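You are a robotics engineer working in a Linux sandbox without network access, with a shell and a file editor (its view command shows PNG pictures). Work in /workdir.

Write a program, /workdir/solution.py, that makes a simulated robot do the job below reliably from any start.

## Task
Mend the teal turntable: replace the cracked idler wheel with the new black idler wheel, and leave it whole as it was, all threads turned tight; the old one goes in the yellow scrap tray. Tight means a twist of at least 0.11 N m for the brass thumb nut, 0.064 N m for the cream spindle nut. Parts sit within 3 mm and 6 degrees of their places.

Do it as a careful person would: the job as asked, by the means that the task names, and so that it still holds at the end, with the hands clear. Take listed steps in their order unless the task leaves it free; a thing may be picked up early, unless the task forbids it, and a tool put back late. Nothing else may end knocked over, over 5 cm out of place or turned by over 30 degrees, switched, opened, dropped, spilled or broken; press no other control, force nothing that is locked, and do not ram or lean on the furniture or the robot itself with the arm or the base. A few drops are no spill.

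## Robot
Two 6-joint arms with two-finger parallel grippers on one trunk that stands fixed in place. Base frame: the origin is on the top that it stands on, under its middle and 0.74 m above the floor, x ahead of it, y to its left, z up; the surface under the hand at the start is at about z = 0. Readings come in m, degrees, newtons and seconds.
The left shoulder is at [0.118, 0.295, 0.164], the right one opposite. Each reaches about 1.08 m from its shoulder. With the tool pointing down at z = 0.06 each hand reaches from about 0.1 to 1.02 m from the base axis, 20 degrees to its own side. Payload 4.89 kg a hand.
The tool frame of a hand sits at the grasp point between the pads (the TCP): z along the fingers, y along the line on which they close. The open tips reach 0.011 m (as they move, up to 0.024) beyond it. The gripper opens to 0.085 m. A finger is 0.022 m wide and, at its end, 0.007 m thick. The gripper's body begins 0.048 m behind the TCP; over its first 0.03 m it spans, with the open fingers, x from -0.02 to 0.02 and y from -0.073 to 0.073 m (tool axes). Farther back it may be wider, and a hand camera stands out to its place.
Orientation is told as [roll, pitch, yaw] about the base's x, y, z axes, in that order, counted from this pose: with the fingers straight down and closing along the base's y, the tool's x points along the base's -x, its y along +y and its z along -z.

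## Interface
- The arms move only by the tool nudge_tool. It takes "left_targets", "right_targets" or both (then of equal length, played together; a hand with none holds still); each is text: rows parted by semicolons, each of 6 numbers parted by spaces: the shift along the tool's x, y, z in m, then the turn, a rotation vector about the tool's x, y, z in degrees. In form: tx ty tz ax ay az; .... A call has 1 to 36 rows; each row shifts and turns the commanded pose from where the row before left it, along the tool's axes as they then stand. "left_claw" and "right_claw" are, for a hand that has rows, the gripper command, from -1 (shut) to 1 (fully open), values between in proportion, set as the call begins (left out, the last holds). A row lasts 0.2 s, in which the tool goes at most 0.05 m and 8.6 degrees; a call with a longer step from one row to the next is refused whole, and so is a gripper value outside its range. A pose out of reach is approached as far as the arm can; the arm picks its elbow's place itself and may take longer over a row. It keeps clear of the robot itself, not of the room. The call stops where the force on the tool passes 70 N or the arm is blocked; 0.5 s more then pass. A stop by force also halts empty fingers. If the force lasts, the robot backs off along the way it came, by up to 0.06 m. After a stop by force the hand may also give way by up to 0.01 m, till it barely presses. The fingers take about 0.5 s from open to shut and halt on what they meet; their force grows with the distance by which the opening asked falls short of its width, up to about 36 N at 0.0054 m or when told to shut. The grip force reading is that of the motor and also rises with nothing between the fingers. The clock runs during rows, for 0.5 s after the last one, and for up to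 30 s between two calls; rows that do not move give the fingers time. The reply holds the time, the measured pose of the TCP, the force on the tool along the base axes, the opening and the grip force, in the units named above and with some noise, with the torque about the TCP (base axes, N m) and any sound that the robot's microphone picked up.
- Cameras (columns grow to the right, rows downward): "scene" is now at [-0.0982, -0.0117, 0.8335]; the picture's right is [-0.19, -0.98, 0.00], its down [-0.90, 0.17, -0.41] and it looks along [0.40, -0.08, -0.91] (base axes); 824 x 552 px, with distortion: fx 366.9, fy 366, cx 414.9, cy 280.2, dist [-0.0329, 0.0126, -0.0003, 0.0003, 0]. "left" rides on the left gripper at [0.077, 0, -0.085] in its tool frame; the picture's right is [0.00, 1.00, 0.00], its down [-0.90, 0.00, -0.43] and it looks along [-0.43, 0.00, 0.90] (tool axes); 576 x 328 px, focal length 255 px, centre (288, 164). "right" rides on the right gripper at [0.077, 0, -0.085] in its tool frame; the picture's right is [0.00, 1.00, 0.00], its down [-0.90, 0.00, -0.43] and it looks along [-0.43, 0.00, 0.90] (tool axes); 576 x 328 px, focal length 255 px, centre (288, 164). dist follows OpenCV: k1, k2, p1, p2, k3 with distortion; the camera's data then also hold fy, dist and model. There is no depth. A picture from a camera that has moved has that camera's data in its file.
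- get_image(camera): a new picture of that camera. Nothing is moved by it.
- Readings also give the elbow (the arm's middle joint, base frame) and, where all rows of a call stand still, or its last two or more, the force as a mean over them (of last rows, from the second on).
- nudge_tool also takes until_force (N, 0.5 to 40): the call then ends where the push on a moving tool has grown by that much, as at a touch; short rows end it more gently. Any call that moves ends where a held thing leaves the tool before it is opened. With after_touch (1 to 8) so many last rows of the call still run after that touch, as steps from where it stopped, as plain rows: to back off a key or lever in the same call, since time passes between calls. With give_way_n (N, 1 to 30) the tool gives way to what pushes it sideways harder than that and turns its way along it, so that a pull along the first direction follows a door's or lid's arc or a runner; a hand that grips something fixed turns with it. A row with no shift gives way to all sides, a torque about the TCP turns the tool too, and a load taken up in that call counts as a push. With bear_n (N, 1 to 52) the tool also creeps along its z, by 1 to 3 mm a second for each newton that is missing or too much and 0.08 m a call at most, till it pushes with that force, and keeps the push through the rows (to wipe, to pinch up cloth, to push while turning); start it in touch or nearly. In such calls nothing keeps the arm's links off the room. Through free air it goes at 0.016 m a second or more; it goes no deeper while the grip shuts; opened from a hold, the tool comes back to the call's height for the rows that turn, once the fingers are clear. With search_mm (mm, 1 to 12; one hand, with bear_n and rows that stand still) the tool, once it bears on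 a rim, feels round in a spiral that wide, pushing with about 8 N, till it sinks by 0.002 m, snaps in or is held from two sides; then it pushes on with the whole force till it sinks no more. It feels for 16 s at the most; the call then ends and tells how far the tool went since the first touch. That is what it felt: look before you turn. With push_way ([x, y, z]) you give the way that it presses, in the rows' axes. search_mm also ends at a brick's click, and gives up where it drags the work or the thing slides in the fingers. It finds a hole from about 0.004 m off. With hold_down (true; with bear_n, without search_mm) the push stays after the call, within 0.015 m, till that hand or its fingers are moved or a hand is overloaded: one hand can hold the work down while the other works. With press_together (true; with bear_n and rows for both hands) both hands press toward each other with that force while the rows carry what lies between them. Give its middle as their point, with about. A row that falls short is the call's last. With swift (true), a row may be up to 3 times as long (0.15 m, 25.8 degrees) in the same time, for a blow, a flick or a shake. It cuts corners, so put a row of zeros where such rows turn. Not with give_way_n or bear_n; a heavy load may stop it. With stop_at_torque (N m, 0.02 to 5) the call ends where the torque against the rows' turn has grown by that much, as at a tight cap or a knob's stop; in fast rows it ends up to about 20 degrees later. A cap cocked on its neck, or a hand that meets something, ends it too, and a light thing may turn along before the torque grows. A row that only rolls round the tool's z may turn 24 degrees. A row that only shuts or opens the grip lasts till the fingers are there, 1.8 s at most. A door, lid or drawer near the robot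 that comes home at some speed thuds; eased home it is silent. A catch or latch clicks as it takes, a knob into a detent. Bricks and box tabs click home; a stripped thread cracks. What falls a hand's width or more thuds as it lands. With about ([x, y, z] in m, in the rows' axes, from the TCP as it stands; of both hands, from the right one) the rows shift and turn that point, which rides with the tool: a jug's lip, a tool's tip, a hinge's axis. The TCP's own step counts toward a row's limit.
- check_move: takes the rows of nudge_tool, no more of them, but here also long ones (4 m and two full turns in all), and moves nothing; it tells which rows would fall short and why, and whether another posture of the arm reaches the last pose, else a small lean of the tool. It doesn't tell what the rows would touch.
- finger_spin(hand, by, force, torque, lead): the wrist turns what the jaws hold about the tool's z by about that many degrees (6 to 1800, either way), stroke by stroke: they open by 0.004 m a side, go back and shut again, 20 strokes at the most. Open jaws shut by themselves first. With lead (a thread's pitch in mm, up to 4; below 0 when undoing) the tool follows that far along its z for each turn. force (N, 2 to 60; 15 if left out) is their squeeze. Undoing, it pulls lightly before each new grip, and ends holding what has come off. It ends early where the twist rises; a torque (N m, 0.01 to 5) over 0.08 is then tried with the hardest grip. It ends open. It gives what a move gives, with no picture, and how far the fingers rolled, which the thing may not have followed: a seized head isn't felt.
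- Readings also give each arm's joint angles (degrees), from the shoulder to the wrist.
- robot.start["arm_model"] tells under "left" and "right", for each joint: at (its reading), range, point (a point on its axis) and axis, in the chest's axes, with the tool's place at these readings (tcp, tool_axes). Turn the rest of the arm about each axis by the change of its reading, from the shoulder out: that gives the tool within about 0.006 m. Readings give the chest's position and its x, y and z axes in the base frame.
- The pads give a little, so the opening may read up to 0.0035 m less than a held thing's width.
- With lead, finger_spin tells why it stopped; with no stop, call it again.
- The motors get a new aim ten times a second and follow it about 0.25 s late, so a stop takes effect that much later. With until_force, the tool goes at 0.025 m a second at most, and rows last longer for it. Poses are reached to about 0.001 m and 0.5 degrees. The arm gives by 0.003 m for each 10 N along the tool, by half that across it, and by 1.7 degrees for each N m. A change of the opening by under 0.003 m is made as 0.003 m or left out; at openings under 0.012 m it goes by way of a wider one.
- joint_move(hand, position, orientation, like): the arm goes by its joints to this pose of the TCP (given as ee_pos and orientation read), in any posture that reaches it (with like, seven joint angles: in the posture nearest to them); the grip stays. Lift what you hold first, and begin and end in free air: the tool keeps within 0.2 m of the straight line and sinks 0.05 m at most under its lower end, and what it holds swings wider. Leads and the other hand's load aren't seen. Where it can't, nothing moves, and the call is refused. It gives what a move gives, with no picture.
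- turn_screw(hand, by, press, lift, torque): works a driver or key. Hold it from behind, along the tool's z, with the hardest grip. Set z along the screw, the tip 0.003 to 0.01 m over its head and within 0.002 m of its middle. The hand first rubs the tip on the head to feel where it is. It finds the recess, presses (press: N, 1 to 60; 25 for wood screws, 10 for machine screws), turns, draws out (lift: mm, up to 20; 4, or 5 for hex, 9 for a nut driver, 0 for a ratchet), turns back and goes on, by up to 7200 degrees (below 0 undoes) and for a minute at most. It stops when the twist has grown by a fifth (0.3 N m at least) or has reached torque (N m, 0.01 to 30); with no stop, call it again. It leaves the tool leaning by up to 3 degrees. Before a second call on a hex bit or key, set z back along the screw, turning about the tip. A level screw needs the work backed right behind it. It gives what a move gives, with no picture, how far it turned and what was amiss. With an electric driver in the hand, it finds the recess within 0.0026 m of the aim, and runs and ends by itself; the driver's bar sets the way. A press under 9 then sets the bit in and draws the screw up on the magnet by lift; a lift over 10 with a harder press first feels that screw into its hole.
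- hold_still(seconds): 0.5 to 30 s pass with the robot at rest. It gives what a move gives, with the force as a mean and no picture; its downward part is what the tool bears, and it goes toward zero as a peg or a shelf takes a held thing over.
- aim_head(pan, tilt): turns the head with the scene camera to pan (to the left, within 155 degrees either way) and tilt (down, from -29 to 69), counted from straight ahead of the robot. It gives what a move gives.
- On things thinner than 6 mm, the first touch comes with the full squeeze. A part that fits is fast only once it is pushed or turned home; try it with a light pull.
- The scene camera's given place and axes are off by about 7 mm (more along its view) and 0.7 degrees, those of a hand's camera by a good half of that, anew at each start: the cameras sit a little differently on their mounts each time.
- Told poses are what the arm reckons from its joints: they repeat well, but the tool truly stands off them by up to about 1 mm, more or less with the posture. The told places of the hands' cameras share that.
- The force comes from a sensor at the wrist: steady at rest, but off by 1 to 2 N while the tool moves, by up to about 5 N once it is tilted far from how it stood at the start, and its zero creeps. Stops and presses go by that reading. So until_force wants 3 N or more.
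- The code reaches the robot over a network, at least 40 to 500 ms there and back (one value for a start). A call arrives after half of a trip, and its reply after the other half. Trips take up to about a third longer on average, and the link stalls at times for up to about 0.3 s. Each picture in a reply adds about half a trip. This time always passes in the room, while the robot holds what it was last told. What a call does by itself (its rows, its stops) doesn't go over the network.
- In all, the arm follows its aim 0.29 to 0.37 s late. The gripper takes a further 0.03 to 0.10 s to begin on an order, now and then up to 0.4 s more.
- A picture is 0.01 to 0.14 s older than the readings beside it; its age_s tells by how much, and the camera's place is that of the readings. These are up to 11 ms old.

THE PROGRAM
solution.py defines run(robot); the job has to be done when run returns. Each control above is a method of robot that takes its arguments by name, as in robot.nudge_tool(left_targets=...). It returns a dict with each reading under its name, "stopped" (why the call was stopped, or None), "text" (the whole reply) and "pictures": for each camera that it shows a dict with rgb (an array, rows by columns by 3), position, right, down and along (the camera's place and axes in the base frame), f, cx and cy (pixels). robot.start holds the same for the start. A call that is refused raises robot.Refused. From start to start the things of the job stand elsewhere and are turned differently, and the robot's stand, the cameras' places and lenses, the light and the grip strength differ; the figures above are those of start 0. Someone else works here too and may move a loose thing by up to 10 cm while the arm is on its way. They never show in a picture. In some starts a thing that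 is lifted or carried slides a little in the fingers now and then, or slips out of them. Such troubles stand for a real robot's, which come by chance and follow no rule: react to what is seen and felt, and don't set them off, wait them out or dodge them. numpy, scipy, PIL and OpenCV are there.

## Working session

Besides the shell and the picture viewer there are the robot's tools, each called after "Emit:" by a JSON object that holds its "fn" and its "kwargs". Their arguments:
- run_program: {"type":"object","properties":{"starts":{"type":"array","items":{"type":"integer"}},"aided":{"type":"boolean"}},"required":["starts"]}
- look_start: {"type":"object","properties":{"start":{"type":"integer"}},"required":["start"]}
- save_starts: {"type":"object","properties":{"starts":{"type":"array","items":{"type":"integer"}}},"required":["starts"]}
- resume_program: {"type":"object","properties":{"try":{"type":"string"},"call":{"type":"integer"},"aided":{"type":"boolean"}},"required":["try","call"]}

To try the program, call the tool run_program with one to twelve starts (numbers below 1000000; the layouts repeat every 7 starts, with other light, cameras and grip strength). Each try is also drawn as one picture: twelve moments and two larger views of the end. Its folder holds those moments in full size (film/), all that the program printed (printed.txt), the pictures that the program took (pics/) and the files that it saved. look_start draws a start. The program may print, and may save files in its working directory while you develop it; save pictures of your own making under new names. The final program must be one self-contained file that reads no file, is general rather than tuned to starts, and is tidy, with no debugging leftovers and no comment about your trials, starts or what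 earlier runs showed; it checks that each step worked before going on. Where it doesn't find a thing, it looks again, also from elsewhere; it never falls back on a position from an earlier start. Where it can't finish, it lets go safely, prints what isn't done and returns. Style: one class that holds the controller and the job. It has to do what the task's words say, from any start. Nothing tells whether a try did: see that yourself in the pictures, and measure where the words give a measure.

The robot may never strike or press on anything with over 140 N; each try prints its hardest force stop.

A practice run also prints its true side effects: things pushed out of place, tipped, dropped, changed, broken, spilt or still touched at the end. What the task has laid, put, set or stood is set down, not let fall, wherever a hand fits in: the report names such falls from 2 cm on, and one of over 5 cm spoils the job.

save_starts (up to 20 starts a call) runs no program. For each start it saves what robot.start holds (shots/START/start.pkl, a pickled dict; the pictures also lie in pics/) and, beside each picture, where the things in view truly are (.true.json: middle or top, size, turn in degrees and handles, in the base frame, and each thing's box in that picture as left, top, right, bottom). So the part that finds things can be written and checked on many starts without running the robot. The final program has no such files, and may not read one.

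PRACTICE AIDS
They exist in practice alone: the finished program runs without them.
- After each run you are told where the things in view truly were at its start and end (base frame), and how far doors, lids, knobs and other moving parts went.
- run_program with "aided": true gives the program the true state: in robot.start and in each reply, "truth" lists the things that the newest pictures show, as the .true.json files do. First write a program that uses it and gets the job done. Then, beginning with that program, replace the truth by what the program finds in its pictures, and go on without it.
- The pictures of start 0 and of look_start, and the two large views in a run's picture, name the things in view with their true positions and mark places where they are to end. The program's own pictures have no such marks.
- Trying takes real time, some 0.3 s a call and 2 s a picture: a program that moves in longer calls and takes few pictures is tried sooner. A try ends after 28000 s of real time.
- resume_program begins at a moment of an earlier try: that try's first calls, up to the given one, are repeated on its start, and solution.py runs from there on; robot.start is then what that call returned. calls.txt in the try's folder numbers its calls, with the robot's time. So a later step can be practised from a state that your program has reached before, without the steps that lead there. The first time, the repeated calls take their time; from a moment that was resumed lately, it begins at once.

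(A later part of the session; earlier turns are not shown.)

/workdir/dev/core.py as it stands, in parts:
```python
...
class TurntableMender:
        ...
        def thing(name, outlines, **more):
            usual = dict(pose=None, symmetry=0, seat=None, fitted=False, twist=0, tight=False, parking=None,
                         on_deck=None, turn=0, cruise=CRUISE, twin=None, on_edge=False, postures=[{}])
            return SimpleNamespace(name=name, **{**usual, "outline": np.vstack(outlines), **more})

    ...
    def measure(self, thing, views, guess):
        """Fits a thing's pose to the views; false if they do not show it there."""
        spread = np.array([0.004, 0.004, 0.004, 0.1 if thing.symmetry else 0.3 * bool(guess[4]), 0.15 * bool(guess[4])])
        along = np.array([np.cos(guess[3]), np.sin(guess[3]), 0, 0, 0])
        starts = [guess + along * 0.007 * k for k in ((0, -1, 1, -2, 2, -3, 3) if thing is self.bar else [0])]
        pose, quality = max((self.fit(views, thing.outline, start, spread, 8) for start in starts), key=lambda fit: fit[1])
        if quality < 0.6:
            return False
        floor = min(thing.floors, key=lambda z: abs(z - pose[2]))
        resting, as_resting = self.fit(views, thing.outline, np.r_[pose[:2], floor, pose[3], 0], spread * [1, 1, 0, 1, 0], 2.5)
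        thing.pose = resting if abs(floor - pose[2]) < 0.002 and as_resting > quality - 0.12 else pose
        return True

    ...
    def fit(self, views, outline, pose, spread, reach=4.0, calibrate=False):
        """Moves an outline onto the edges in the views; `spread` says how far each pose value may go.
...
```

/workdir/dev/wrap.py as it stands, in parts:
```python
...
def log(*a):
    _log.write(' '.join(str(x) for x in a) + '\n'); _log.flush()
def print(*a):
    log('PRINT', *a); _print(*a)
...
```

```bash
cd /workdir && sed -n 760,1200p dev/core.py; cat dev/wrap.py dev/drops.py
```

```text
            return seen
        for centre, radius in view.discs:
            share = (view.pos[2] - centre[2]) / np.maximum(view.pos[2] - points[..., 2:], 1e-3)
            off = view.pos + share * (points - view.pos) - centre
            seen &= (share[..., 0] > 1) | (np.linalg.norm(off, axis=-1) > radius)
        tcp, axes = view.tool
        eye, p = (view.pos - tcp) @ axes, (points - tcp) @ axes
        tip, inner = self.tip(view.opening), view.opening / 2 - 0.001
        for back in (-0.001, 0.006, 0.014, 0.024, 0.036, 0.05, 0.07):
            share = (tip - back - eye[2]) / np.maximum(p[..., 2] - eye[2], 1e-3)
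            x, y = eye[0] + share * (p[..., 0] - eye[0]), np.abs(eye[1] + share * (p[..., 1] - eye[1]))
            seen &= ~((share < 1.02) & (np.abs(x) < (0.021 if back > 0.03 else 0.013))
                      & (y > (0 if back > 0.06 else inner)) & (y < inner + 0.011 + 0.7 * back))
        return seen

    def edges(self, view, outline, pose, reach):
        """Looks across the outline for the picture's edges, up to `reach` pixels to each side."""
        p, t, n = self.placed(outline, pose)
        ray = view.pos - p
        facing = np.sum(n * ray, 1) / np.linalg.norm(ray, axis=1)
        used = np.flatnonzero(self.in_sight(view, p) & ((outline[:, 9] == 0) | (outline[:, 9] * facing > 0.02)))
        if len(used) == 0:
            return used, np.zeros((0, 2)), np.zeros((0, 2)), np.zeros(0)
        uv = self.project(view, p[used])
        along = self.project(view, p[used] + 1e-4 * t[used]) - uv
        along /= np.linalg.norm(along, axis=1, keepdims=True) + 1e-9
        across = np.c_[along[:, 1], -along[:, 0]]
        across *= np.sign(np.sum(across * (self.project(view, p[used] + 1e-4 * n[used]) - uv), 1))[:, None]
        steps = np.arange(-reach - 1.5, reach + 1.51, 0.25)
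        profile = 0
        for k in (-1, 0, 1):
            m = (uv[:, None] + steps[:, None] * across[:, None] + k * along[:, None]).astype(np.float32)
            profile = profile + cv2.remap(view.rgb, m[..., 0], m[..., 1], cv2.INTER_CUBIC, borderMode=cv2.BORDER_REPLICATE)
        slope = gaussian_filter1d(profile, 2.0, axis=1, order=1) * 4 / 3
        strength = -np.einsum("nsc,nc->ns", slope, outline[used, 10:])
        peak = (strength[:, 1:-1] > strength[:, :-2]) & (strength[:, 1:-1] >= strength[:, 2:])
        merit = peak * strength[:, 1:-1] * np.exp(-0.5 * (steps[1:-1] / reach) ** 2) * (np.abs(steps[1:-1]) < reach + 0.5)
        i, k = np.argmax(merit, 1) + 1, np.arange(len(used))
        a, b, c = strength[k, i - 1], strength[k, i], strength[k, i + 1]
        offset = steps[i] + 0.25 * np.clip(0.5 * (a - c) / np.minimum(a - 2 * b + c, -1e-6), -1, 1)
        return used, uv + offset[:, None] * across, across, np.clip((b - 1.5) / 6, 0, 1) * (merit.max(1) > 0)

    def fit(self, views, outline, pose, spread, reach=4.0, calibrate=False):
        """Moves an outline onto the edges in the views; `spread` says how far each pose value may go.

        Gives the pose and the share of the outline in sight that lies on an edge."""
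        pose, spread = np.array(pose, float), np.array(spread, float)
        free = np.flatnonzero(spread > 0)
        start, scale = pose[free], spread[free]
        if calibrate:
            start, scale = np.r_[start, np.zeros(6)], np.r_[scale, 0.004, 0.004, 0.008, [0.007] * 3]
        x = np.zeros(len(start))

        def apply(x):
            values = start + x * scale
            pose[free] = values[:len(free)]
            if calibrate:
                self.camera_fix = values[len(free):]
                for view in views:
                    self.mount(view, self.camera_fix)

        def misses(x):
            apply(x)
            points = self.placed(outline, pose)[0]
            return np.concatenate([np.sum((self.project(view, points[used]) - uv) * across, 1)
                                   for view, (used, uv, across, _) in zip(views, found)])

        apply(x)
        for width in [w for w in (16.0, 8.0, 4.0, 2.5) if w <= reach] + [1.5, 1.5]:
            found = [self.edges(view, outline, pose, width) for view in views]
            trust = np.concatenate([entry[3] for entry in found])
            if trust.sum() < 5:
                return pose, 0.0
            miss = misses(x)
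            slope = np.stack([(misses(x + 1e-3 * e) - miss) * 1e3 for e in np.eye(len(x))], 1)
            step = np.zeros(len(x))
            for soft in (1.0, 0.6, 0.4, 0.3, 0.25, 0.25):
                weight = trust / (1 + ((miss + slope @ step) / (soft * width)) ** 2) ** 2 / (0.3 * width) ** 2
                step = -np.linalg.solve((slope.T * weight) @ slope + np.eye(len(x)), (slope.T * weight) @ miss + x)
            x = x + step
            apply(x)
        on_edge = (np.abs(misses(x)) < 0.8) * np.minimum(2 * trust, 1)
        return pose, float(on_edge.sum() / max(len(on_edge), 0.2 * len(outline) * len(views)))

    # ------------------------------------------------------------------ moving

    @property
    def tcp(self):
        return np.array(self.reading["left_ee_pos"], float)

    @property
    def axes(self):
        return self.tool_axes(*self.reading["left_orientation"][::-1])

    @property
    def wrist(self):
        return self.reading["left_joint angles"][-1]

    @property
    def yaw(self):
        """The hand's yaw in degrees, counted on through whole turns as the wrist is wound."""
        yaw = self.reading["left_orientation"][2]
        return yaw + 360 * round((self.wrist - self.reading["left_joint angles"][0] - yaw) / 360)

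    @property
    def force(self):
        return np.array(self.reading.get("left_mean force", self.reading["left_ft_force"]), float)

    @staticmethod
    def tool_axes(yaw, pitch=0.0, roll=0.0):
        return Rotation.from_euler("xyz", [roll, pitch, yaw], degrees=True).as_matrix() @ FINGERS_DOWN

    @staticmethod
    def tip(opening):
        """How far the fingertips reach beyond the TCP at this opening."""
        return float(np.interp(opening, [0.016, 0.032, 0.044, 0.06, 0.085], [0.0243, 0.0233, 0.022, 0.019, 0.011]))

    def arm_base(self, hand):
        """Where an arm's first, upright axis meets the table."""
        start = self.robot.start
        return np.array(start["arm_model"][hand]["point"][0][:2]) + start["chest position"][:2]

    def can_reach(self, point):
        """Whether the left hand gets over a point, clear of the robot's own column."""
        return 0.2 < np.linalg.norm(point[:2] - self.arm_base("left")) < 0.9 and np.linalg.norm(point[:2]) > 0.1

    def wrist_can(self, yaw, point):
        """Whether the last joint reaches this yaw over a point, given how the arm is swung there."""
        out = point[:2] - self.arm_base("left")
        swing = np.degrees(np.arctan2(out[1], out[0]) + np.arcsin(min(ARM_OFFSET / np.linalg.norm(out), 1.0)))
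        return abs(yaw - swing) < WRIST_LIMIT - 5

    def play(self, rows, opening=None, hand="left", **options):
        """Runs rows on a hand, in as many calls as it takes; false if a call was stopped."""
        if opening is not None:
            options[hand + "_claw"] = float(np.clip(2 * opening / FULL_OPENING - 1, -1, 1))
        for first in range(0, len(rows), 36):
            options[hand + "_targets"] = "; ".join(" ".join(f"{v:.6f}" for v in row) for row in rows[first:first + 36])
            self.reading = self.robot.nudge_tool(**options)
            if self.held:
                self.follow(self.held)
            if self.reading["stopped"]:
                return False
        return True

    def follow(self, part):
        """Keeps the held part's pose up to date and notices when it is gone."""
        part.pose = np.r_[self.tcp + self.axes @ part.offset, np.radians(self.yaw), 0]
        if not self.grips(part):
            self.held = None
            raise self.Mishap(f"the {part.name} slipped out of the fingers")

    @staticmethod
    def line_rows(start, axes, end, end_axes, step=0.048):
        """Rows for a straight move with an even turn."""
        turn = Rotation.from_matrix(axes.T @ end_axes).as_rotvec(degrees=True)
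        n = int(max(1, np.ceil(np.linalg.norm(end - start) / step), np.ceil(np.linalg.norm(turn) / 8.4)))
        return [np.r_[(end - start) / n @ axes @ Rotation.from_rotvec(turn * k / n, degrees=True).as_matrix(), turn / n]
                for k in range(n)]

    @staticmethod
    def roll_rows(degrees, advance=0.0, pace=24):
        """Rows that turn the hand clockwise, seen from above, while it advances along its fingers."""
        n = int(max(1, np.ceil(abs(degrees) / pace)))
        return [np.array([0, 0, advance, 0, 0, degrees]) / n] * n

    def go(self, *stops, opening=None):
        """Moves the hand, fingers down, through (point, yaw) stops and lets it settle."""
        point, axes, yaw, rows = self.tcp, self.axes, self.yaw, []
        for end, end_yaw in stops:
            on_the_way = min(8.0 * np.ceil(np.linalg.norm(end - point) / 0.048), 120.0)
            beforehand = np.sign(yaw - end_yaw) * max(abs(yaw - end_yaw) - on_the_way, 0.0)
            if beforehand:
                rows += self.roll_rows(beforehand)
                axes = axes @ Rotation.from_rotvec(UP * beforehand, degrees=True).as_matrix()
            end_axes = self.tool_axes(end_yaw, self.lean)
            rows += self.line_rows(point, axes, end, end_axes)
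            point, axes, yaw = end, end_axes, end_yaw
        self.play(rows + [STILL], opening)
        if np.linalg.norm(self.tcp - point) > 0.006 or abs(self.yaw - yaw) > 4:
            raise self.Mishap("the hand did not get to its place")

    def shift(self, by, step=0.048, rest=0, **options):
        n = int(max(1, np.ceil(np.linalg.norm(by) / step)))
        return self.play([np.r_[by @ self.tool_axes(self.yaw, self.lean) / n, 0, 0, 0]] * n + [STILL] * rest, **options)

    def rise(self, height):
        self.shift(UP * max(height - self.tcp[2], 0.0), rest=1)
        self.lean_hand(0.0)

    def lean_hand(self, degrees):
        """Tips the hand about the line on which the fingers close; it keeps that lean till it rises again."""
        if degrees != self.lean:
            self.lean = degrees
            self.go((self.tcp, self.yaw))

    def feel_down(self, depth, force, step):
        """Lowers the hand by up to this depth; true if it touched something."""
        return not self.shift(-UP * depth, step, until_force=force)

    def travel(self, to, yaw, height=CRUISE, opening=None):
        """Goes to above a place: up, across, round the robot's column and the arm's own base, and down."""
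        height = max(height, self.headroom)
        start, end = self.tcp, np.r_[to[:2], height]
        level = max(start[2], height)
        stops = [(np.r_[start[:2], level], self.yaw)] if start[2] < level - 0.003 else []
        way = end[:2] - start[:2]
        for centre, room in ((np.zeros(2), 0.2), (self.arm_base("left"), 0.275)):
            share = (centre - start[:2]) @ way / (way @ way + 1e-9)
            out = start[:2] + share * way - centre
            if 0.1 < share < 0.9 and np.linalg.norm(way) > 0.15 and np.linalg.norm(out) < room + 0.04:
                stops.append((np.r_[centre + out * room / np.linalg.norm(out), level], self.yaw + share * (yaw - self.yaw)))
        if np.linalg.norm(way) > 0.03 and level > height + 0.003:
            stops.append((np.r_[end[:2], level], yaw))
        self.go(*stops, (end, yaw), opening=opening)

    def approach(self, point, yaw):
        """Feels down to just above a point, then settles truly onto it; false if something is in the way."""
        if self.tcp[2] > point[2] + 0.008 and self.feel_down(self.tcp[2] - point[2] - 0.004, 6, 0.005):
            return False
        for _ in range(4):
            self.go((point + UP * 0.004, yaw), (point, yaw))
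            if np.linalg.norm((self.tcp - point)[:2]) < 0.00035 and abs(self.yaw - yaw) < 0.45:
                break
        return True

    def clear_right_arm(self):
        """Swings the idle right arm, high over everything, round to the robot's back."""
        base = self.arm_base("right")
        point, axes = np.array(self.reading["right_ee_pos"]), self.tool_axes(*self.reading["right_orientation"][::-1])
        stops = [(np.r_[point[:2], 0.45], axes)]
        for yaw in (0, -40, -80, -120):
            stops.append((np.r_[base, 0] + Rotation.from_rotvec(UP * yaw, degrees=True).apply([0.45, 0.127, 0.45]),
                          self.tool_axes(yaw)))
        rows = []
        for end, end_axes in stops:
            rows += self.line_rows(point, axes, end, end_axes)
            point, axes = end, end_axes
        if not self.play(rows, hand="right"):
            raise RuntimeError("the right arm could not be moved out of the way")


def run(robot):
    TurntableMender(robot).run()


# ---------------------------------------------------------------- development wrapper
import pickle, time, traceback, sys
_t0 = time.time(); _log = open('log.txt', 'w'); _print = print
def log(*a):
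    _log.write(' '.join(str(x) for x in a) + '\n'); _log.flush()
def print(*a):
    log('PRINT', *a); _print(*a)
def mm(x): return '[' + ' '.join('%.1f' % v for v in np.asarray(x) * 1000) + ']'
def who(skip=('feel_down', 'play', 'go', 'shift', 'nudge_tool', 'look', 'fit', 'get_image', '<lambda>', 'run', '<module>', 'call')):
    f = sys._getframe(1); out = []
    while f and len(out) < 3:
        if f.f_code.co_name not in skip: out.append(f.f_code.co_name)
        if f.f_code.co_name == 'run': break
        f = f.f_back
    return '<'.join(out)
class Spy:
    def __init__(s, robot): s.r = robot; s.start = dict(robot.start); s.Refused = robot.Refused; s.n = 0; s.shots = []; s.truth = []
    def __getattr__(s, name):
        def call(**k):
            r = getattr(s.r, name)(**k); s.n += 1
            if name == 'get_image':
                s.truth = r.get('truth', []); cam = k['camera']
                s.shots.append(dict(tag=who(), n=s.n, cam=cam, pic={a: b for a, b in r['pictures'][cam].items() if a != 'rgb'}, truth=s.truth, fix=s.m.camera_fix.copy(),
                    held=s.m.held and (s.m.held.name, s.m.held.pose.copy()), read={a: b for a, b in s.m.reading.items() if a not in ('pictures', 'text', 'truth', 'arm_model')}))
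                log('%d  pic %d' % (s.n, len(s.shots) - 1), who())
            elif 'left_ee_pos' in r:
                extra = [l[:70] for l in r['text'].split('\n') if not l.startswith(('right', 'left_', 'chest', 'head', 'time_s', 'left joints'))]
                log('%d t%.0f' % (s.n, r['time_s']), who(), mm(r['left_ee_pos']), *r['left_orientation'], 'j%.0f' % r['left_joint angles'][-1], 'F', *['%.1f' % v for v in r.get('left_mean force', r['left_ft_force'])], 'T', r['left_torque'][2], 'o%.1f' % (r['left_opening'] * 1000), '%.0f' % r['left_grip_force'], *extra)
            return r
        return call
class Dev(TurntableMender):
    quiet = False
    def spot(s, view, thing, *a, **k):
        s.quiet = True; f = super().spot(view, thing, *a, **k); s.quiet = False
        log('     spot', thing.name, a[1], [mm(p[:3]) for p in f[:3]]); return f
    def fit(s, views, outline, pose, spread, *a, **k):
        p, q = super().fit(views, outline, pose, spread, *a, **k)
        if not s.quiet: log('     fit', who(), mm(p[:3]), 'moved', mm((p - pose)[:3]), np.round(np.degrees(p[3:]), 1), 'q%.2f' % q, mm(s.camera_fix) if k.get('calibrate') else '')
        return p, q
    def locate(s, thing):
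        super().locate(thing)
        t = [t for t in s.robot.truth if t['name'].split()[-2:] == thing.name.split()[-2:] or t['name'].endswith(thing.name)]
        log('     LOCATED', thing.name, mm(thing.pose[:3]), 'slant %.0f' % np.degrees(thing.pose[4]) if thing.pose[4] else '', 'EDGE' if thing.on_edge else '', 'fitted' if thing.fitted else '', 'off seat ' + mm((thing.pose - s.seat(thing))[:3]) if thing.fitted else '', [(x.get('centre', x.get('top'))[:2], x.get('foot_top_z'), x.get('tilt')) for x in t])
    def take_off(s, part): log('=== OFF', part.name, '(real %.0f s)' % (time.time() - _t0)); super().take_off(part)
    def put_on(s, part): log('=== ON', part.name, '(real %.0f s)' % (time.time() - _t0)); super().put_on(part)
    def choose_parking(s):
        super().choose_parking(); log('     parking', [mm(p.parking[:2]) for p in (s.platter, s.spindle_nut, s.ring)])
def run(robot):
    spy = Spy(robot); m = spy.m = Dev(spy)
    try: m.run()
    except Exception: print(traceback.format_exc())
    pickle.dump(spy.shots, open('shots.pkl', 'wb'))

class Dropper(Dev):
    def setup(s):
        s.rng = np.random.default_rng(int(abs(s.robot.start['pictures']['scene']['position'][0]) * 1e7 + s.robot.start['left_ee_pos'][0] * 1e9 + SEED) % 1000003)
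        s.drops = 0; s.left = None
        s.kinds = ('platter',) if s.rng.random() < PLATTER_SHARE else KINDS
    def lift(s, part):
        s.left = None
        if s.mishaps == 0 and part.name in s.kinds and not getattr(s, 'once', None) == (part, part.fitted):
            s.left = int(s.rng.integers(3, 7) if part is s.platter and part.fitted else s.rng.integers(9, 17) if part is s.platter else s.rng.integers(1, 9))
        super().lift(part)
    def play(s, rows, opening=None, hand='left', **k):
        if s.held and s.left is not None and not k:
            if s.left < len(rows):
                n = s.left; s.left = None; s.drops += 1; part = s.held
                if n: super().play(rows[:n])
                log('PRINT DROP', part.name, mm(part.pose[:3]))
                return super().play(rows[n:], part.width + 0.004)
            s.left -= len(rows)
        return super().play(rows, opening, hand, **k)
    def release(s, part):
        s.left = None; super().release(part)
    def take_off(s, part):
        if s.kinds == ('platter',) and part is s.thumb_nuts[0] and SHORT: raise RuntimeError('short run')
        super().take_off(part)
def run(robot):
    spy = Spy(robot); m = spy.m = Dropper(spy); m.setup()
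    try: m.run()
    except Exception: print(traceback.format_exc())
    pickle.dump(spy.shots, open('shots.pkl', 'wb'))
```

```bash
cd /workdir && for r in 015 019 020 021; do for d in runs/${r}_start*; do awk -v d=$d '/fit measure/{q[n++]=$NF; if($NF !~ /^q/) q[n-1]=$(NF)} /LOCATED blue/{ if ($0 !~ /fitted/) print d, q[n-2], q[n-1], substr($0,1,130)}' $d/log.txt; done; done 2>/dev/null | awk '{print $1,$2,$3,$8,$9,$10}' | column -t | awk '{print $2}' | sort | uniq -c; cat dev/t_fallen.py
```

```text
import sys; sys.path.insert(0,'/workdir/dev')
from h import *
from multiprocessing import Pool
def job(c):
    run,key,idx=c; S=load(run); m=M(); m.mishaps=1; out=[]
    th={'platter':m.platter,'bar':m.bar,'black idler':m.new_wheel,'cracked':m.old_wheel,'brass':m.thumb_nuts[0],'cream':m.spindle_nut}[key]
    for p in m.parts: p.fitted=False
    if idx is None: idx=range(len(S)-14,len(S))
    tr=[max([t for t in S[i]['truth'] if key in t['name'] and 'foot_top_z' in t],key=lambda t:t['centre'][2]) for i in idx if any(key in t['name'] and 'foot_top_z' in t for t in S[i]['truth'])][-1]
    c=np.array(tr['centre']); out.append('%s %s truth %s tilt %s yaw %s'%(run,key,c,tr['tilt'],tr['yaw']))
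    vs={i:V(m,S[i]) for i in idx if S[i]['cam']=='left' and not S[i]['held']}
    vis=[i for i,v in vs.items() if m.in_sight(v,c[None])[0]]
    vis.sort(key=lambda i:np.linalg.norm(vs[i].tool[0]-c))
    for i in vis[:3]:
        v=vs[i]; g=np.r_[v.tool[0][:2],0.13,0,0]; t=time.time(); res='none'
        if np.linalg.norm(g[:2]-c[:2])>0.85*v.tool[0][2]: continue
        other=[j for j in vis if j!=i and np.linalg.norm(vs[j].pos-v.pos)>0.05][:1]; n=0
        for pose in m.sightings(v,th,g,0.85*v.tool[0][2],True):
            n+=1
            views=[v]+[vs[j] for j in other]
            if m.measure(th,views,pose):
                p=th.pose; cen=p[:3]+Rotation.from_euler('ZY',p[3:]).apply(UP)*th.height/2
                res='err %s yaw %.0f slant %.0f edge %s q%.2f'%(np.round((cen-c)*1e3,1),np.degrees(p[3]),np.degrees(p[4]),th.on_edge,m.fit(views,th.outline,p,[1e-4]*3,1.5)[1]); break
        out.append('   pic %d+%s z%.2f cand %d %s  %.0fs'%(i,other,v.tool[0][2],n,res,time.time()-t))
    return '\n'.join(out)
cases=[('021_start%d'%s,'platter',range(len(load('021_start%d'%s))-12,len(load('021_start%d'%s)))) for s in (56,58,60,61,63)]+[('021_start62','bar',None),('020_start46','bar',range(46,66)),('021_start66','bar',range(71,74)),('020_start45','black idler',range(60,76)),('020_start53','cracked',range(46,58)),('021_start57','brass',range(116,140))]
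cases=[(r,k,[i for i in idx if i<len(load(r))] if idx else None) for r,k,idx in cases]
if __name__=='__main__':
    with Pool(4) as p:
        for r in p.imap(job,cases): print(r,flush=True)bash: column: command not found
```

```bash
cd /workdir && cat > dev/t_q.py <<'E'
import glob,re,collections
import numpy as np
out=collections.defaultdict(list)
for f in sorted(glob.glob('runs/01[59]_start*/log.txt')+glob.glob('runs/02[01]_start*/log.txt')):
    L=open(f).read().split('\n'); qs=[]
    for l in L:
        m=re.search(r'fit measure.* q(\d\.\d+)',l)
        if m: qs.append(float(m.group(1)))
        elif 'LOCATED' in l:
            name=l.split('LOCATED ')[1].split(' [')[0]
            if qs: out[name,'fitted' in l].append((max(qs[-2:]),f[5:16]))
            qs=[]
for k,v in sorted(out.items()):
    v.sort(); print(k,len(v),'median',v[len(v)//2][0],v[:7])
E
python3 dev/t_q.py
```

```text
('black idler wheel', False) 52 median 0.99 [(0.82, '020_start48'), (0.83, '020_start48'), (0.83, '020_start49'), (0.84, '020_start48'), (0.85, '020_start47'), (0.85, '020_start47'), (0.85, '020_start47')]
('black idler wheel', True) 35 median 0.92 [(0.85, '021_start57'), (0.87, '015_start32'), (0.87, '019_start52'), (0.87, '021_start67'), (0.88, '015_start29'), (0.88, '019_start51'), (0.88, '021_start64')]
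('blue keeper bar', False) 105 median 1.0 [(0.6, '021_start62'), (0.77, '021_start66'), (0.8, '021_start57'), (0.8, '021_start67'), (0.94, '021_start66'), (0.97, '019_start52'), (0.97, '021_start66')]
('blue keeper bar', True) 77 median 0.93 [(0.76, '020_start46'), (0.76, '020_start48'), (0.78, '019_start53'), (0.79, '015_start29'), (0.82, '019_start51'), (0.82, '019_start53'), (0.83, '020_start53')]
('brass thumb nut', False) 162 median 0.99 [(0.83, '019_start51'), (0.83, '019_start53'), (0.86, '019_start52'), (0.86, '019_start52'), (0.87, '019_start51'), (0.89, '019_start50'), (0.89, '019_start52')]
('brass thumb nut', True) 227 median 0.98 [(0.78, '020_start53'), (0.85, '019_start52'), (0.86, '015_start33'), (0.87, '015_start33'), (0.87, '015_start33'), (0.87, '019_start51'), (0.88, '015_start27')]
('cracked idler wheel', False) 41 median 0.96 [(0.7, '015_start33'), (0.77, '015_start28'), (0.79, '015_start27'), (0.8, '015_start25'), (0.8, '015_start29'), (0.82, '015_start26'), (0.84, '015_start30')]
('cracked idler wheel', True) 41 median 0.88 [(0.63, '015_start29'), (0.73, '015_start27'), (0.74, '015_start25'), (0.75, '015_start30'), (0.76, '015_start28'), (0.76, '015_start32'), (0.77, '015_start26')]
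('cream spindle nut', False) 87 median 0.97 [(0.81, '020_start52'), (0.82, '020_start52'), (0.82, '020_start52'), (0.83, '020_start52'), (0.85, '020_start52'), (0.85, '020_start52'), (0.86, '020_start52')]
('cream spindle nut', True) 109 median 0.94 [(0.61, '021_start59'), (0.83, '020_start46'), (0.83, '020_start53'), (0.84, '019_start53'), (0.87, '015_start26'), (0.87, '021_start66'), (0.88, '015_start25')]
('platter', False) 78 median 0.98 [(0.93, '019_start52'), (0.94, '019_start51'), (0.94, '021_start64'), (0.95, '019_start52'), (0.95, '020_start49'), (0.96, '015_start34'), (0.96, '015_start35')]
('platter', True) 84 median 0.98 [(0.91, '021_start59'), (0.92, '021_start63'), (0.94, '020_start46'), (0.95, '019_start51'), (0.95, '021_start59'), (0.96, '015_start33'), (0.96, '019_start50')]
('red centre ring', False) 82 median 0.99 [(0.91, '019_start53'), (0.91, '020_start46'), (0.91, '020_start48'), (0.92, '020_start53'), (0.93, '019_start51'), (0.93, '019_start53'), (0.96, '015_start33')]
('red centre ring', True) 80 median 0.97 [(0.84, '021_start59'), (0.85, '020_start44'), (0.87, '020_start50'), (0.87, '021_start56'), (0.87, '021_start66'), (0.88, '015_start29'), (0.89, '015_start29')]
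('scrap tray', False) 80 median 0.92 [(0.82, '021_start66'), (0.85, '015_start33'), (0.85, '020_start52'), (0.85, '021_start65'), (0.86, '015_start25'), (0.86, '019_start50'), (0.86, '019_start51')]
('turntable', False) 7 median 0.96 [(0.94, '019_start53'), (0.96, '015_start24'), (0.96, '015_start26'), (0.96, '019_start50'), (0.96, '019_start53'), (0.97, '019_start53'), (0.97, '019_start53')]
```

```bash
cd /workdir/dev && cp core.py core_022a.py && python3 - <<'E'
s=open('core.py').read()
old=s[s.index("        starts = [guess + along * 0.007"):s.index("        floor = min(thing.floors")]
new='''        starts = [guess + along * 0.007 * k for k in ((0, -1, 1, -2, 2, -3, 3) if thing is self.bar else [0])]
        fits = [(*self.fit(views, posture.get("outline", thing.outline), start, spread, 8), posture)
                for posture in thing.postures[:1 + self.mishaps] for start in starts]
        pose, quality, posture = max(fits, key=lambda fit: fit[1])
        if quality < 0.6:
            return False
        vars(thing).update(posture)
'''
s=s.replace(old,new)
open('core.py','w').write(s)
t=open('t_fallen.py').read()
t=t.replace("if __name__","cases=[c for c in cases if c[1]=='bar']+[('021_start67','bar',None),('021_start57','bar',None)][:0]\nif __name__").replace("for i in vis[:3]","for i in vis[:6]")
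open('t_fallen_bar.py','w').write(t)
E
cd /workdir && time python3 dev/t_fallen_bar.py
```

```text
021_start62 bar truth [0.225 0.096 0.054] tilt 90 yaw -75.0
020_start46 bar truth [0.229 0.071 0.054] tilt 90 yaw -60.0
   pic 46+[63] z0.30 cand 1 err [-0.7 -0.7  0. ] yaw -60 slant 0 edge True q0.98  30s
   pic 47+[63] z0.30 cand 1 err [-1.3 -0.3  0. ] yaw -60 slant 0 edge True q0.98  17s
   pic 48+[63] z0.30 cand 1 err [-0.6  0.   0. ] yaw -61 slant 0 edge True q0.88  28s
021_start66 bar truth [0.263 0.152 0.049] tilt 0 yaw -53.0
   pic 72+[73] z0.16 cand 1 err [0.8 0.6 0. ] yaw -53 slant 0 edge False q1.00  6s
   pic 73+[72] z0.16 cand 1 err [0.8 0.6 0. ] yaw -53 slant 0 edge False q1.00  7s
real	1m17.182s
user	1m25.556s
sys	0m0.367s
```

```bash
cd /workdir/dev && cp core.py core_022.py && (cat core.py wrap.py drops.py; echo; echo "SEED=1; PLATTER_SHARE=0.4; SHORT=True; KINDS=('brass thumb nut','blue keeper bar')") > ../solution.py && python3 -m py_compile ../solution.py && python3 -m pyflakes core.py 2>/dev/null; echo ok
```

```text
ok
```

Emit:
{"fn": "run_program", "kwargs": {"starts": [56,58,60,61,62,63,66,67], "aided": true}}

```text
start 56: the program ran to its end; ended at 296 s after 145 calls; force stops 0; side effects: none; picture: runs/022_start56/film.png
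truly, at the start (base frame, m): teal turntable middle [0.209, 0.067, 0.062], turned -97.0 degrees; black idler wheel middle [0.037, -0.232, 0.024], turned -101.0 degrees; turntable platter middle [0.213, 0.105, 0.081], turned -97.0 degrees; red centre ring middle [0.213, 0.105, 0.101], turned -97.0 degrees; cream spindle nut middle [0.213, 0.105, 0.119], turned -97.0 degrees; yellow scrap tray top [0.23, -0.192, 0.004], turned -113.0 degrees; turntable leaflet middle [0.457, 0.027, 0.133], turned -88.0 degrees; orange flannel middle [0.596, 0.442, 0.007], its own corners [[0.685, 0.589, 0.001], [0.535, 0.593, 0.001], [0.523, 0.293, 0.001], [0.622, 0.293, 0.021]], 40% lying open
truly, at the end (base frame, m): teal turntable middle [0.209, 0.067, 0.062], turned -97.0 degrees; black idler wheel middle [0.037, -0.232, 0.024], turned -101.0 degrees; blue keeper bar middle [0.147, 0.113, 0.072], turned -97.0 degrees; turntable platter middle [0.345, 0.532, 0.029], turned -76.0 degrees; red centre ring middle [0.441, 0.431, 0.008], turned -90.0 degrees; brass thumb nut middle [0.151, 0.145, 0.08], turned -97.0 degrees; brass thumb nut middle [0.143, 0.081, 0.08], turned -97.0 degrees; cream spindle nut middle [0.364, 0.396, 0.009], turned -162.0 degrees; cracked idler wheel middle [0.147, 0.113, 0.06], turned -97.0 degrees; yellow scrap tray top [0.23, -0.192, 0.004], turned -113.0 degrees; orange flannel middle [0.596, 0.442, 0.007], its own corners [[0.685, 0.589, 0.001], [0.535, 0.593, 0.001], [0.523, 0.293, 0.001], [0.622, 0.293, 0.021]], 40% lying open
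Trying again: the platter slipped out of the fingers.
Stopped: short run. Not done: take off the first brass thumb nut; take off the second brass thumb nut; take off the blue keeper bar; put the cracked wheel in the scrap tray; fit the new wheel; fit the blue keeper bar; screw on the first brass thumb nut; screw on the second brass thumb nut; fit the platter; fit the red centre ring; screw on the cream spindle nut.

start 58: the program ran to its end; ended at 291 s after 138 calls; force stops 0; side effects: none; picture: runs/022_start58/film.png
truly, at the start (base frame, m): teal turntable middle [0.2, 0.015, 0.062], turned -94.0 degrees; black idler wheel middle [0.074, -0.262, 0.024], turned -102.0 degrees; turntable platter middle [0.203, 0.052, 0.081], turned -94.0 degrees; red centre ring middle [0.203, 0.052, 0.101], turned -94.0 degrees; cream spindle nut middle [0.203, 0.052, 0.119], turned -94.0 degrees; yellow scrap tray top [0.245, -0.25, 0.004], turned -121.0 degrees; red bead middle [0.51, -0.4, 0.014], turned -8.0 degrees; orange flannel middle [0.596, 0.442, 0.007], its own corners [[0.685, 0.589, 0.001], [0.535, 0.593, 0.001], [0.523, 0.293, 0.001], [0.622, 0.293, 0.021]], 40% lying open; turntable leaflet middle [0.447, 0.028, 0.133], turned -87.0 degrees; yellow scrap tray middle [0.245, -0.25, 0.013], turned -121.0 degrees
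truly, at the end (base frame, m): teal turntable middle [0.2, 0.015, 0.062], turned -94.0 degrees; black idler wheel middle [0.074, -0.262, 0.024], turned -102.0 degrees; blue keeper bar middle [0.136, 0.057, 0.072], turned -94.0 degrees; turntable platter middle [0.346, 0.531, 0.029], turned -74.0 degrees; red centre ring middle [0.429, 0.426, 0.008], turned -90.0 degrees; brass thumb nut middle [0.139, 0.089, 0.08], turned -94.0 degrees; brass thumb nut middle [0.134, 0.025, 0.08], turned -94.0 degrees; cream spindle nut middle [0.364, 0.395, 0.009], turned -152.0 degrees; cracked idler wheel middle [0.136, 0.057, 0.06], turned -94.0 degrees; yellow scrap tray top [0.245, -0.25, 0.004], turned -121.0 degrees; orange flannel middle [0.596, 0.442, 0.007], its own corners [[0.685, 0.589, 0.001], [0.535, 0.593, 0.001], [0.523, 0.293, 0.001], [0.622, 0.293, 0.021]], 40% lying open
Trying again: the platter slipped out of the fingers.
Stopped: short run. Not done: take off the first brass thumb nut; take off the second brass thumb nut; take off the blue keeper bar; put the cracked wheel in the scrap tray; fit the new wheel; fit the blue keeper bar; screw on the first brass thumb nut; screw on the second brass thumb nut; fit the platter; fit the red centre ring; screw on the cream spindle nut.

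start 60: the program ran to its end; ended at 329 s after 135 calls; force stops 0; side effects: none; picture: runs/022_start60/film.png
truly, at the start (base frame, m): teal turntable middle [0.196, 0.037, 0.062], turned -96.0 degrees; black idler wheel middle [0.029, -0.266, 0.024], turned -70.0 degrees; turntable platter middle [0.2, 0.075, 0.081], turned -96.0 degrees; red centre ring middle [0.2, 0.075, 0.101], turned -96.0 degrees; cream spindle nut middle [0.2, 0.075, 0.119], turned -96.0 degrees; yellow scrap tray top [0.255, -0.22, 0.004], turned -88.0 degrees; orange flannel middle [0.596, 0.442, 0.007], its own corners [[0.685, 0.589, 0.001], [0.535, 0.593, 0.001], [0.523, 0.293, 0.001], [0.622, 0.293, 0.021]], 40% lying open; turntable leaflet middle [0.444, 0.014, 0.133], turned -90.0 degrees; red bead middle [0.51, -0.4, 0.014], turned -8.0 degrees
truly, at the end (base frame, m): teal turntable middle [0.196, 0.037, 0.062], turned -96.0 degrees; black idler wheel middle [0.029, -0.266, 0.024], turned -70.0 degrees; blue keeper bar middle [0.133, 0.081, 0.072], turned -96.0 degrees; turntable platter middle [0.351, 0.525, 0.029], turned -82.0 degrees; red centre ring middle [0.436, 0.421, 0.008], turned -90.0 degrees; brass thumb nut middle [0.136, 0.113, 0.08], turned -96.0 degrees; brass thumb nut middle [0.13, 0.049, 0.08], turned -96.0 degrees; cream spindle nut middle [0.364, 0.391, 0.009], turned -156.0 degrees; cracked idler wheel middle [0.133, 0.081, 0.06], turned -96.0 degrees; yellow scrap tray top [0.255, -0.22, 0.004], turned -88.0 degrees; orange flannel middle [0.596, 0.442, 0.007], its own corners [[0.685, 0.589, 0.001], [0.535, 0.593, 0.001], [0.523, 0.293, 0.001], [0.622, 0.293, 0.021]], 40% lying open
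Trying again: the platter slipped out of the fingers.
Stopped: short run. Not done: take off the first brass thumb nut; take off the second brass thumb nut; take off the blue keeper bar; put the cracked wheel in the scrap tray; fit the new wheel; fit the blue keeper bar; screw on the first brass thumb nut; screw on the second brass thumb nut; fit the platter; fit the red centre ring; screw on the cream spindle nut.

start 61: the program ran to its end; ended at 313 s after 140 calls; force stops 0; side effects: none; picture: runs/022_start61/film.png
truly, at the start (base frame, m): teal turntable middle [0.199, 0.056, 0.062], turned -93.0 degrees; black idler wheel middle [0.038, -0.204, 0.024], turned -89.0 degrees; turntable platter middle [0.201, 0.094, 0.081], turned -93.0 degrees; red centre ring middle [0.201, 0.094, 0.101], turned -93.0 degrees; cream spindle nut middle [0.201, 0.094, 0.119], turned -93.0 degrees; yellow scrap tray top [0.256, -0.282, 0.004], turned -106.0 degrees; turntable leaflet middle [0.45, 0.005, 0.133], turned -91.0 degrees; orange flannel middle [0.596, 0.442, 0.007], its own corners [[0.685, 0.589, 0.001], [0.535, 0.593, 0.001], [0.523, 0.293, 0.001], [0.622, 0.293, 0.021]], 40% lying open; red bead middle [0.51, -0.4, 0.014], turned -8.0 degrees; yellow scrap tray middle [0.256, -0.282, 0.013], turned -106.0 degrees
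truly, at the end (base frame, m): teal turntable middle [0.199, 0.056, 0.062], turned -93.0 degrees; black idler wheel middle [0.038, -0.204, 0.024], turned -89.0 degrees; blue keeper bar middle [0.134, 0.098, 0.072], turned -93.0 degrees; turntable platter middle [0.35, 0.525, 0.029], turned -75.0 degrees; red centre ring middle [0.434, 0.42, 0.008], turned -90.0 degrees; brass thumb nut middle [0.136, 0.13, 0.08], turned -93.0 degrees; brass thumb nut middle [0.132, 0.066, 0.08], turned -93.0 degrees; cream spindle nut middle [0.365, 0.389, 0.009], turned -155.0 degrees; cracked idler wheel middle [0.134, 0.098, 0.06], turned -93.0 degrees; yellow scrap tray top [0.256, -0.282, 0.004], turned -106.0 degrees; orange flannel middle [0.596, 0.442, 0.007], its own corners [[0.685, 0.589, 0.001], [0.535, 0.593, 0.001], [0.523, 0.293, 0.001], [0.622, 0.293, 0.021]], 40% lying open
Trying again: the platter slipped out of the fingers.
Stopped: short run. Not done: take off the first brass thumb nut; take off the second brass thumb nut; take off the blue keeper bar; put the cracked wheel in the scrap tray; fit the new wheel; fit the blue keeper bar; screw on the first brass thumb nut; screw on the second brass thumb nut; fit the platter; fit the red centre ring; screw on the cream spindle nut.

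start 62: the program ran to its end; ended at 2000 s after 939 calls; force stops 0; side effects: none; picture: runs/022_start62/film.png
truly, at the start (base frame, m): teal turntable middle [0.203, 0.062, 0.062], turned -95.0 degrees; black idler wheel middle [0.067, -0.214, 0.024], turned -94.0 degrees; turntable platter middle [0.206, 0.1, 0.081], turned -95.0 degrees; red centre ring middle [0.206, 0.1, 0.101], turned -95.0 degrees; cream spindle nut middle [0.206, 0.1, 0.119], turned -95.0 degrees; yellow scrap tray top [0.25, -0.288, 0.004], turned -78.0 degrees; orange flannel middle [0.596, 0.442, 0.007], its own corners [[0.685, 0.589, 0.001], [0.535, 0.593, 0.001], [0.523, 0.293, 0.001], [0.622, 0.293, 0.021]], 40% lying open; turntable leaflet middle [0.454, 0.035, 0.133], turned -95.0 degrees; red bead middle [0.51, -0.4, 0.014], turned -8.0 degrees
truly, at the end (base frame, m): teal turntable middle [0.202, 0.063, 0.062], turned -94.0 degrees; turntable platter middle [0.204, 0.101, 0.081], turned -94.0 degrees; red centre ring middle [0.204, 0.101, 0.101], turned -95.0 degrees; cream spindle nut middle [0.204, 0.101, 0.119], turned -165.0 degrees; cracked idler wheel middle [0.251, -0.287, 0.012], turned -135.0 degrees; yellow scrap tray top [0.25, -0.288, 0.004], turned -78.0 degrees; turntable leaflet middle [0.454, 0.035, 0.133], turned -95.0 degrees
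Trying again: the brass thumb nut slipped out of the fingers.
Trying again: the brass thumb nut slipped out of the fingers.
Trying again: the blue keeper bar slipped out of the fingers.
Trying again: the blue keeper bar slipped out of the fingers.
Trying again: the blue keeper bar did not come to rest in its place.
Trying again: the blue keeper bar did not come to rest in its place.
Trying again: the blue keeper bar did not come to rest in its place.
Trying again: the fingers touched something before they were round the blue keeper bar.
Trying again: the brass thumb nut slipped out of the fingers.
Trying again: the brass thumb nut slipped out of the fingers.
The turntable is mended.

start 63: the program ran to its end; ended at 305 s after 140 calls; force stops 0; side effects: none; picture: runs/022_start63/film.png
truly, at the start (base frame, m): teal turntable middle [0.209, 0.067, 0.062], turned -97.0 degrees; black idler wheel middle [0.037, -0.232, 0.024], turned -101.0 degrees; turntable platter middle [0.213, 0.105, 0.081], turned -97.0 degrees; red centre ring middle [0.213, 0.105, 0.101], turned -97.0 degrees; cream spindle nut middle [0.213, 0.105, 0.119], turned -97.0 degrees; yellow scrap tray top [0.23, -0.192, 0.004], turned -113.0 degrees; turntable leaflet middle [0.457, 0.027, 0.133], turned -88.0 degrees; orange flannel middle [0.596, 0.442, 0.007], its own corners [[0.685, 0.589, 0.001], [0.535, 0.593, 0.001], [0.523, 0.293, 0.001], [0.622, 0.293, 0.021]], 40% lying open; red bead middle [0.51, -0.4, 0.014], turned -8.0 degrees
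truly, at the end (base frame, m): teal turntable middle [0.209, 0.067, 0.062], turned -97.0 degrees; black idler wheel middle [0.037, -0.232, 0.024], turned -101.0 degrees; blue keeper bar middle [0.147, 0.113, 0.072], turned -97.0 degrees; turntable platter middle [0.345, 0.535, 0.029], turned -79.0 degrees; red centre ring middle [0.446, 0.439, 0.008], turned -90.0 degrees; brass thumb nut middle [0.151, 0.145, 0.08], turned -97.0 degrees; brass thumb nut middle [0.143, 0.081, 0.08], turned -97.0 degrees; cream spindle nut middle [0.366, 0.4, 0.009], turned -163.0 degrees; cracked idler wheel middle [0.147, 0.113, 0.06], turned -97.0 degrees; yellow scrap tray top [0.23, -0.192, 0.004], turned -113.0 degrees; orange flannel middle [0.596, 0.442, 0.007], its own corners [[0.685, 0.589, 0.001], [0.535, 0.593, 0.001], [0.523, 0.293, 0.001], [0.622, 0.293, 0.021]], 40% lying open
Trying again: the platter slipped out of the fingers.
Stopped: short run. Not done: take off the first brass thumb nut; take off the second brass thumb nut; take off the blue keeper bar; put the cracked wheel in the scrap tray; fit the new wheel; fit the blue keeper bar; screw on the first brass thumb nut; screw on the second brass thumb nut; fit the platter; fit the red centre ring; screw on the cream spindle nut.

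start 66: the program ran to its end; ended at 1366 s after 676 calls; force stops 0; side effects: none; picture: runs/022_start66/film.png
truly, at the start (base frame, m): teal turntable middle [0.184, 0.075, 0.062], turned -94.0 degrees; black idler wheel middle [0.064, -0.219, 0.024], turned -93.0 degrees; turntable platter middle [0.187, 0.113, 0.081], turned -94.0 degrees; red centre ring middle [0.187, 0.113, 0.101], turned -94.0 degrees; cream spindle nut middle [0.187, 0.113, 0.119], turned -94.0 degrees; yellow scrap tray top [0.256, -0.213, 0.004], turned -98.0 degrees; turntable leaflet middle [0.451, 0.059, 0.133], turned -83.0 degrees; orange flannel middle [0.596, 0.442, 0.007], its own corners [[0.685, 0.589, 0.001], [0.535, 0.593, 0.001], [0.523, 0.293, 0.001], [0.622, 0.293, 0.021]], 40% lying open; red bead middle [0.51, -0.4, 0.014], turned -8.0 degrees; yellow scrap tray middle [0.256, -0.213, 0.013], turned -98.0 degrees
truly, at the end (base frame, m): teal turntable middle [0.184, 0.077, 0.062], turned -94.0 degrees; turntable platter middle [0.187, 0.115, 0.081], turned -95.0 degrees; red centre ring middle [0.187, 0.115, 0.101], turned -95.0 degrees; cream spindle nut middle [0.187, 0.115, 0.119], turned -156.0 degrees; cracked idler wheel middle [0.257, -0.213, 0.012], turned -135.0 degrees; yellow scrap tray top [0.256, -0.213, 0.004], turned -98.0 degrees; turntable leaflet middle [0.451, 0.059, 0.133], turned -83.0 degrees; yellow scrap tray middle [0.256, -0.213, 0.013], turned -98.0 degrees
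Trying again: the brass thumb nut slipped out of the fingers.
Trying again: the brass thumb nut slipped out of the fingers.
Trying again: the blue keeper bar slipped out of the fingers.
Trying again: the blue keeper bar slipped out of the fingers.
Trying again: the brass thumb nut slipped out of the fingers.
Trying again: the brass thumb nut slipped out of the fingers.
The turntable is mended.

start 67: the program ran to its end; ended at 1503 s after 722 calls; force stops 0; side effects: none; picture: runs/022_start67/film.png
truly, at the start (base frame, m): teal turntable middle [0.196, 0.037, 0.062], turned -96.0 degrees; black idler wheel middle [0.029, -0.266, 0.024], turned -70.0 degrees; turntable platter middle [0.2, 0.075, 0.081], turned -96.0 degrees; red centre ring middle [0.2, 0.075, 0.101], turned -96.0 degrees; cream spindle nut middle [0.2, 0.075, 0.119], turned -96.0 degrees; yellow scrap tray top [0.255, -0.22, 0.004], turned -88.0 degrees; orange flannel middle [0.596, 0.442, 0.007], its own corners [[0.685, 0.589, 0.001], [0.535, 0.593, 0.001], [0.523, 0.293, 0.001], [0.622, 0.293, 0.021]], 40% lying open; red bead middle [0.51, -0.4, 0.014], turned -8.0 degrees; turntable leaflet middle [0.444, 0.014, 0.133], turned -90.0 degrees
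truly, at the end (base frame, m): teal turntable middle [0.195, 0.038, 0.062], turned -96.0 degrees; turntable platter middle [0.199, 0.076, 0.081], turned -96.0 degrees; red centre ring middle [0.199, 0.077, 0.101], turned -96.0 degrees; cream spindle nut middle [0.199, 0.076, 0.119], turned -160.0 degrees; cracked idler wheel middle [0.254, -0.22, 0.012], turned -135.0 degrees; yellow scrap tray top [0.255, -0.22, 0.004], turned -88.0 degrees; turntable leaflet middle [0.444, 0.014, 0.133], turned -90.0 degrees; yellow scrap tray middle [0.255, -0.22, 0.013], turned -88.0 degrees
Trying again: the brass thumb nut slipped out of the fingers.
Trying again: the brass thumb nut slipped out of the fingers.
Trying again: the blue keeper bar slipped out of the fingers.
Trying again: the blue keeper bar slipped out of the fingers.
Trying again: the brass thumb nut slipped out of the fingers.
Trying again: the brass thumb nut slipped out of the fingers.
The turntable is mended.
```

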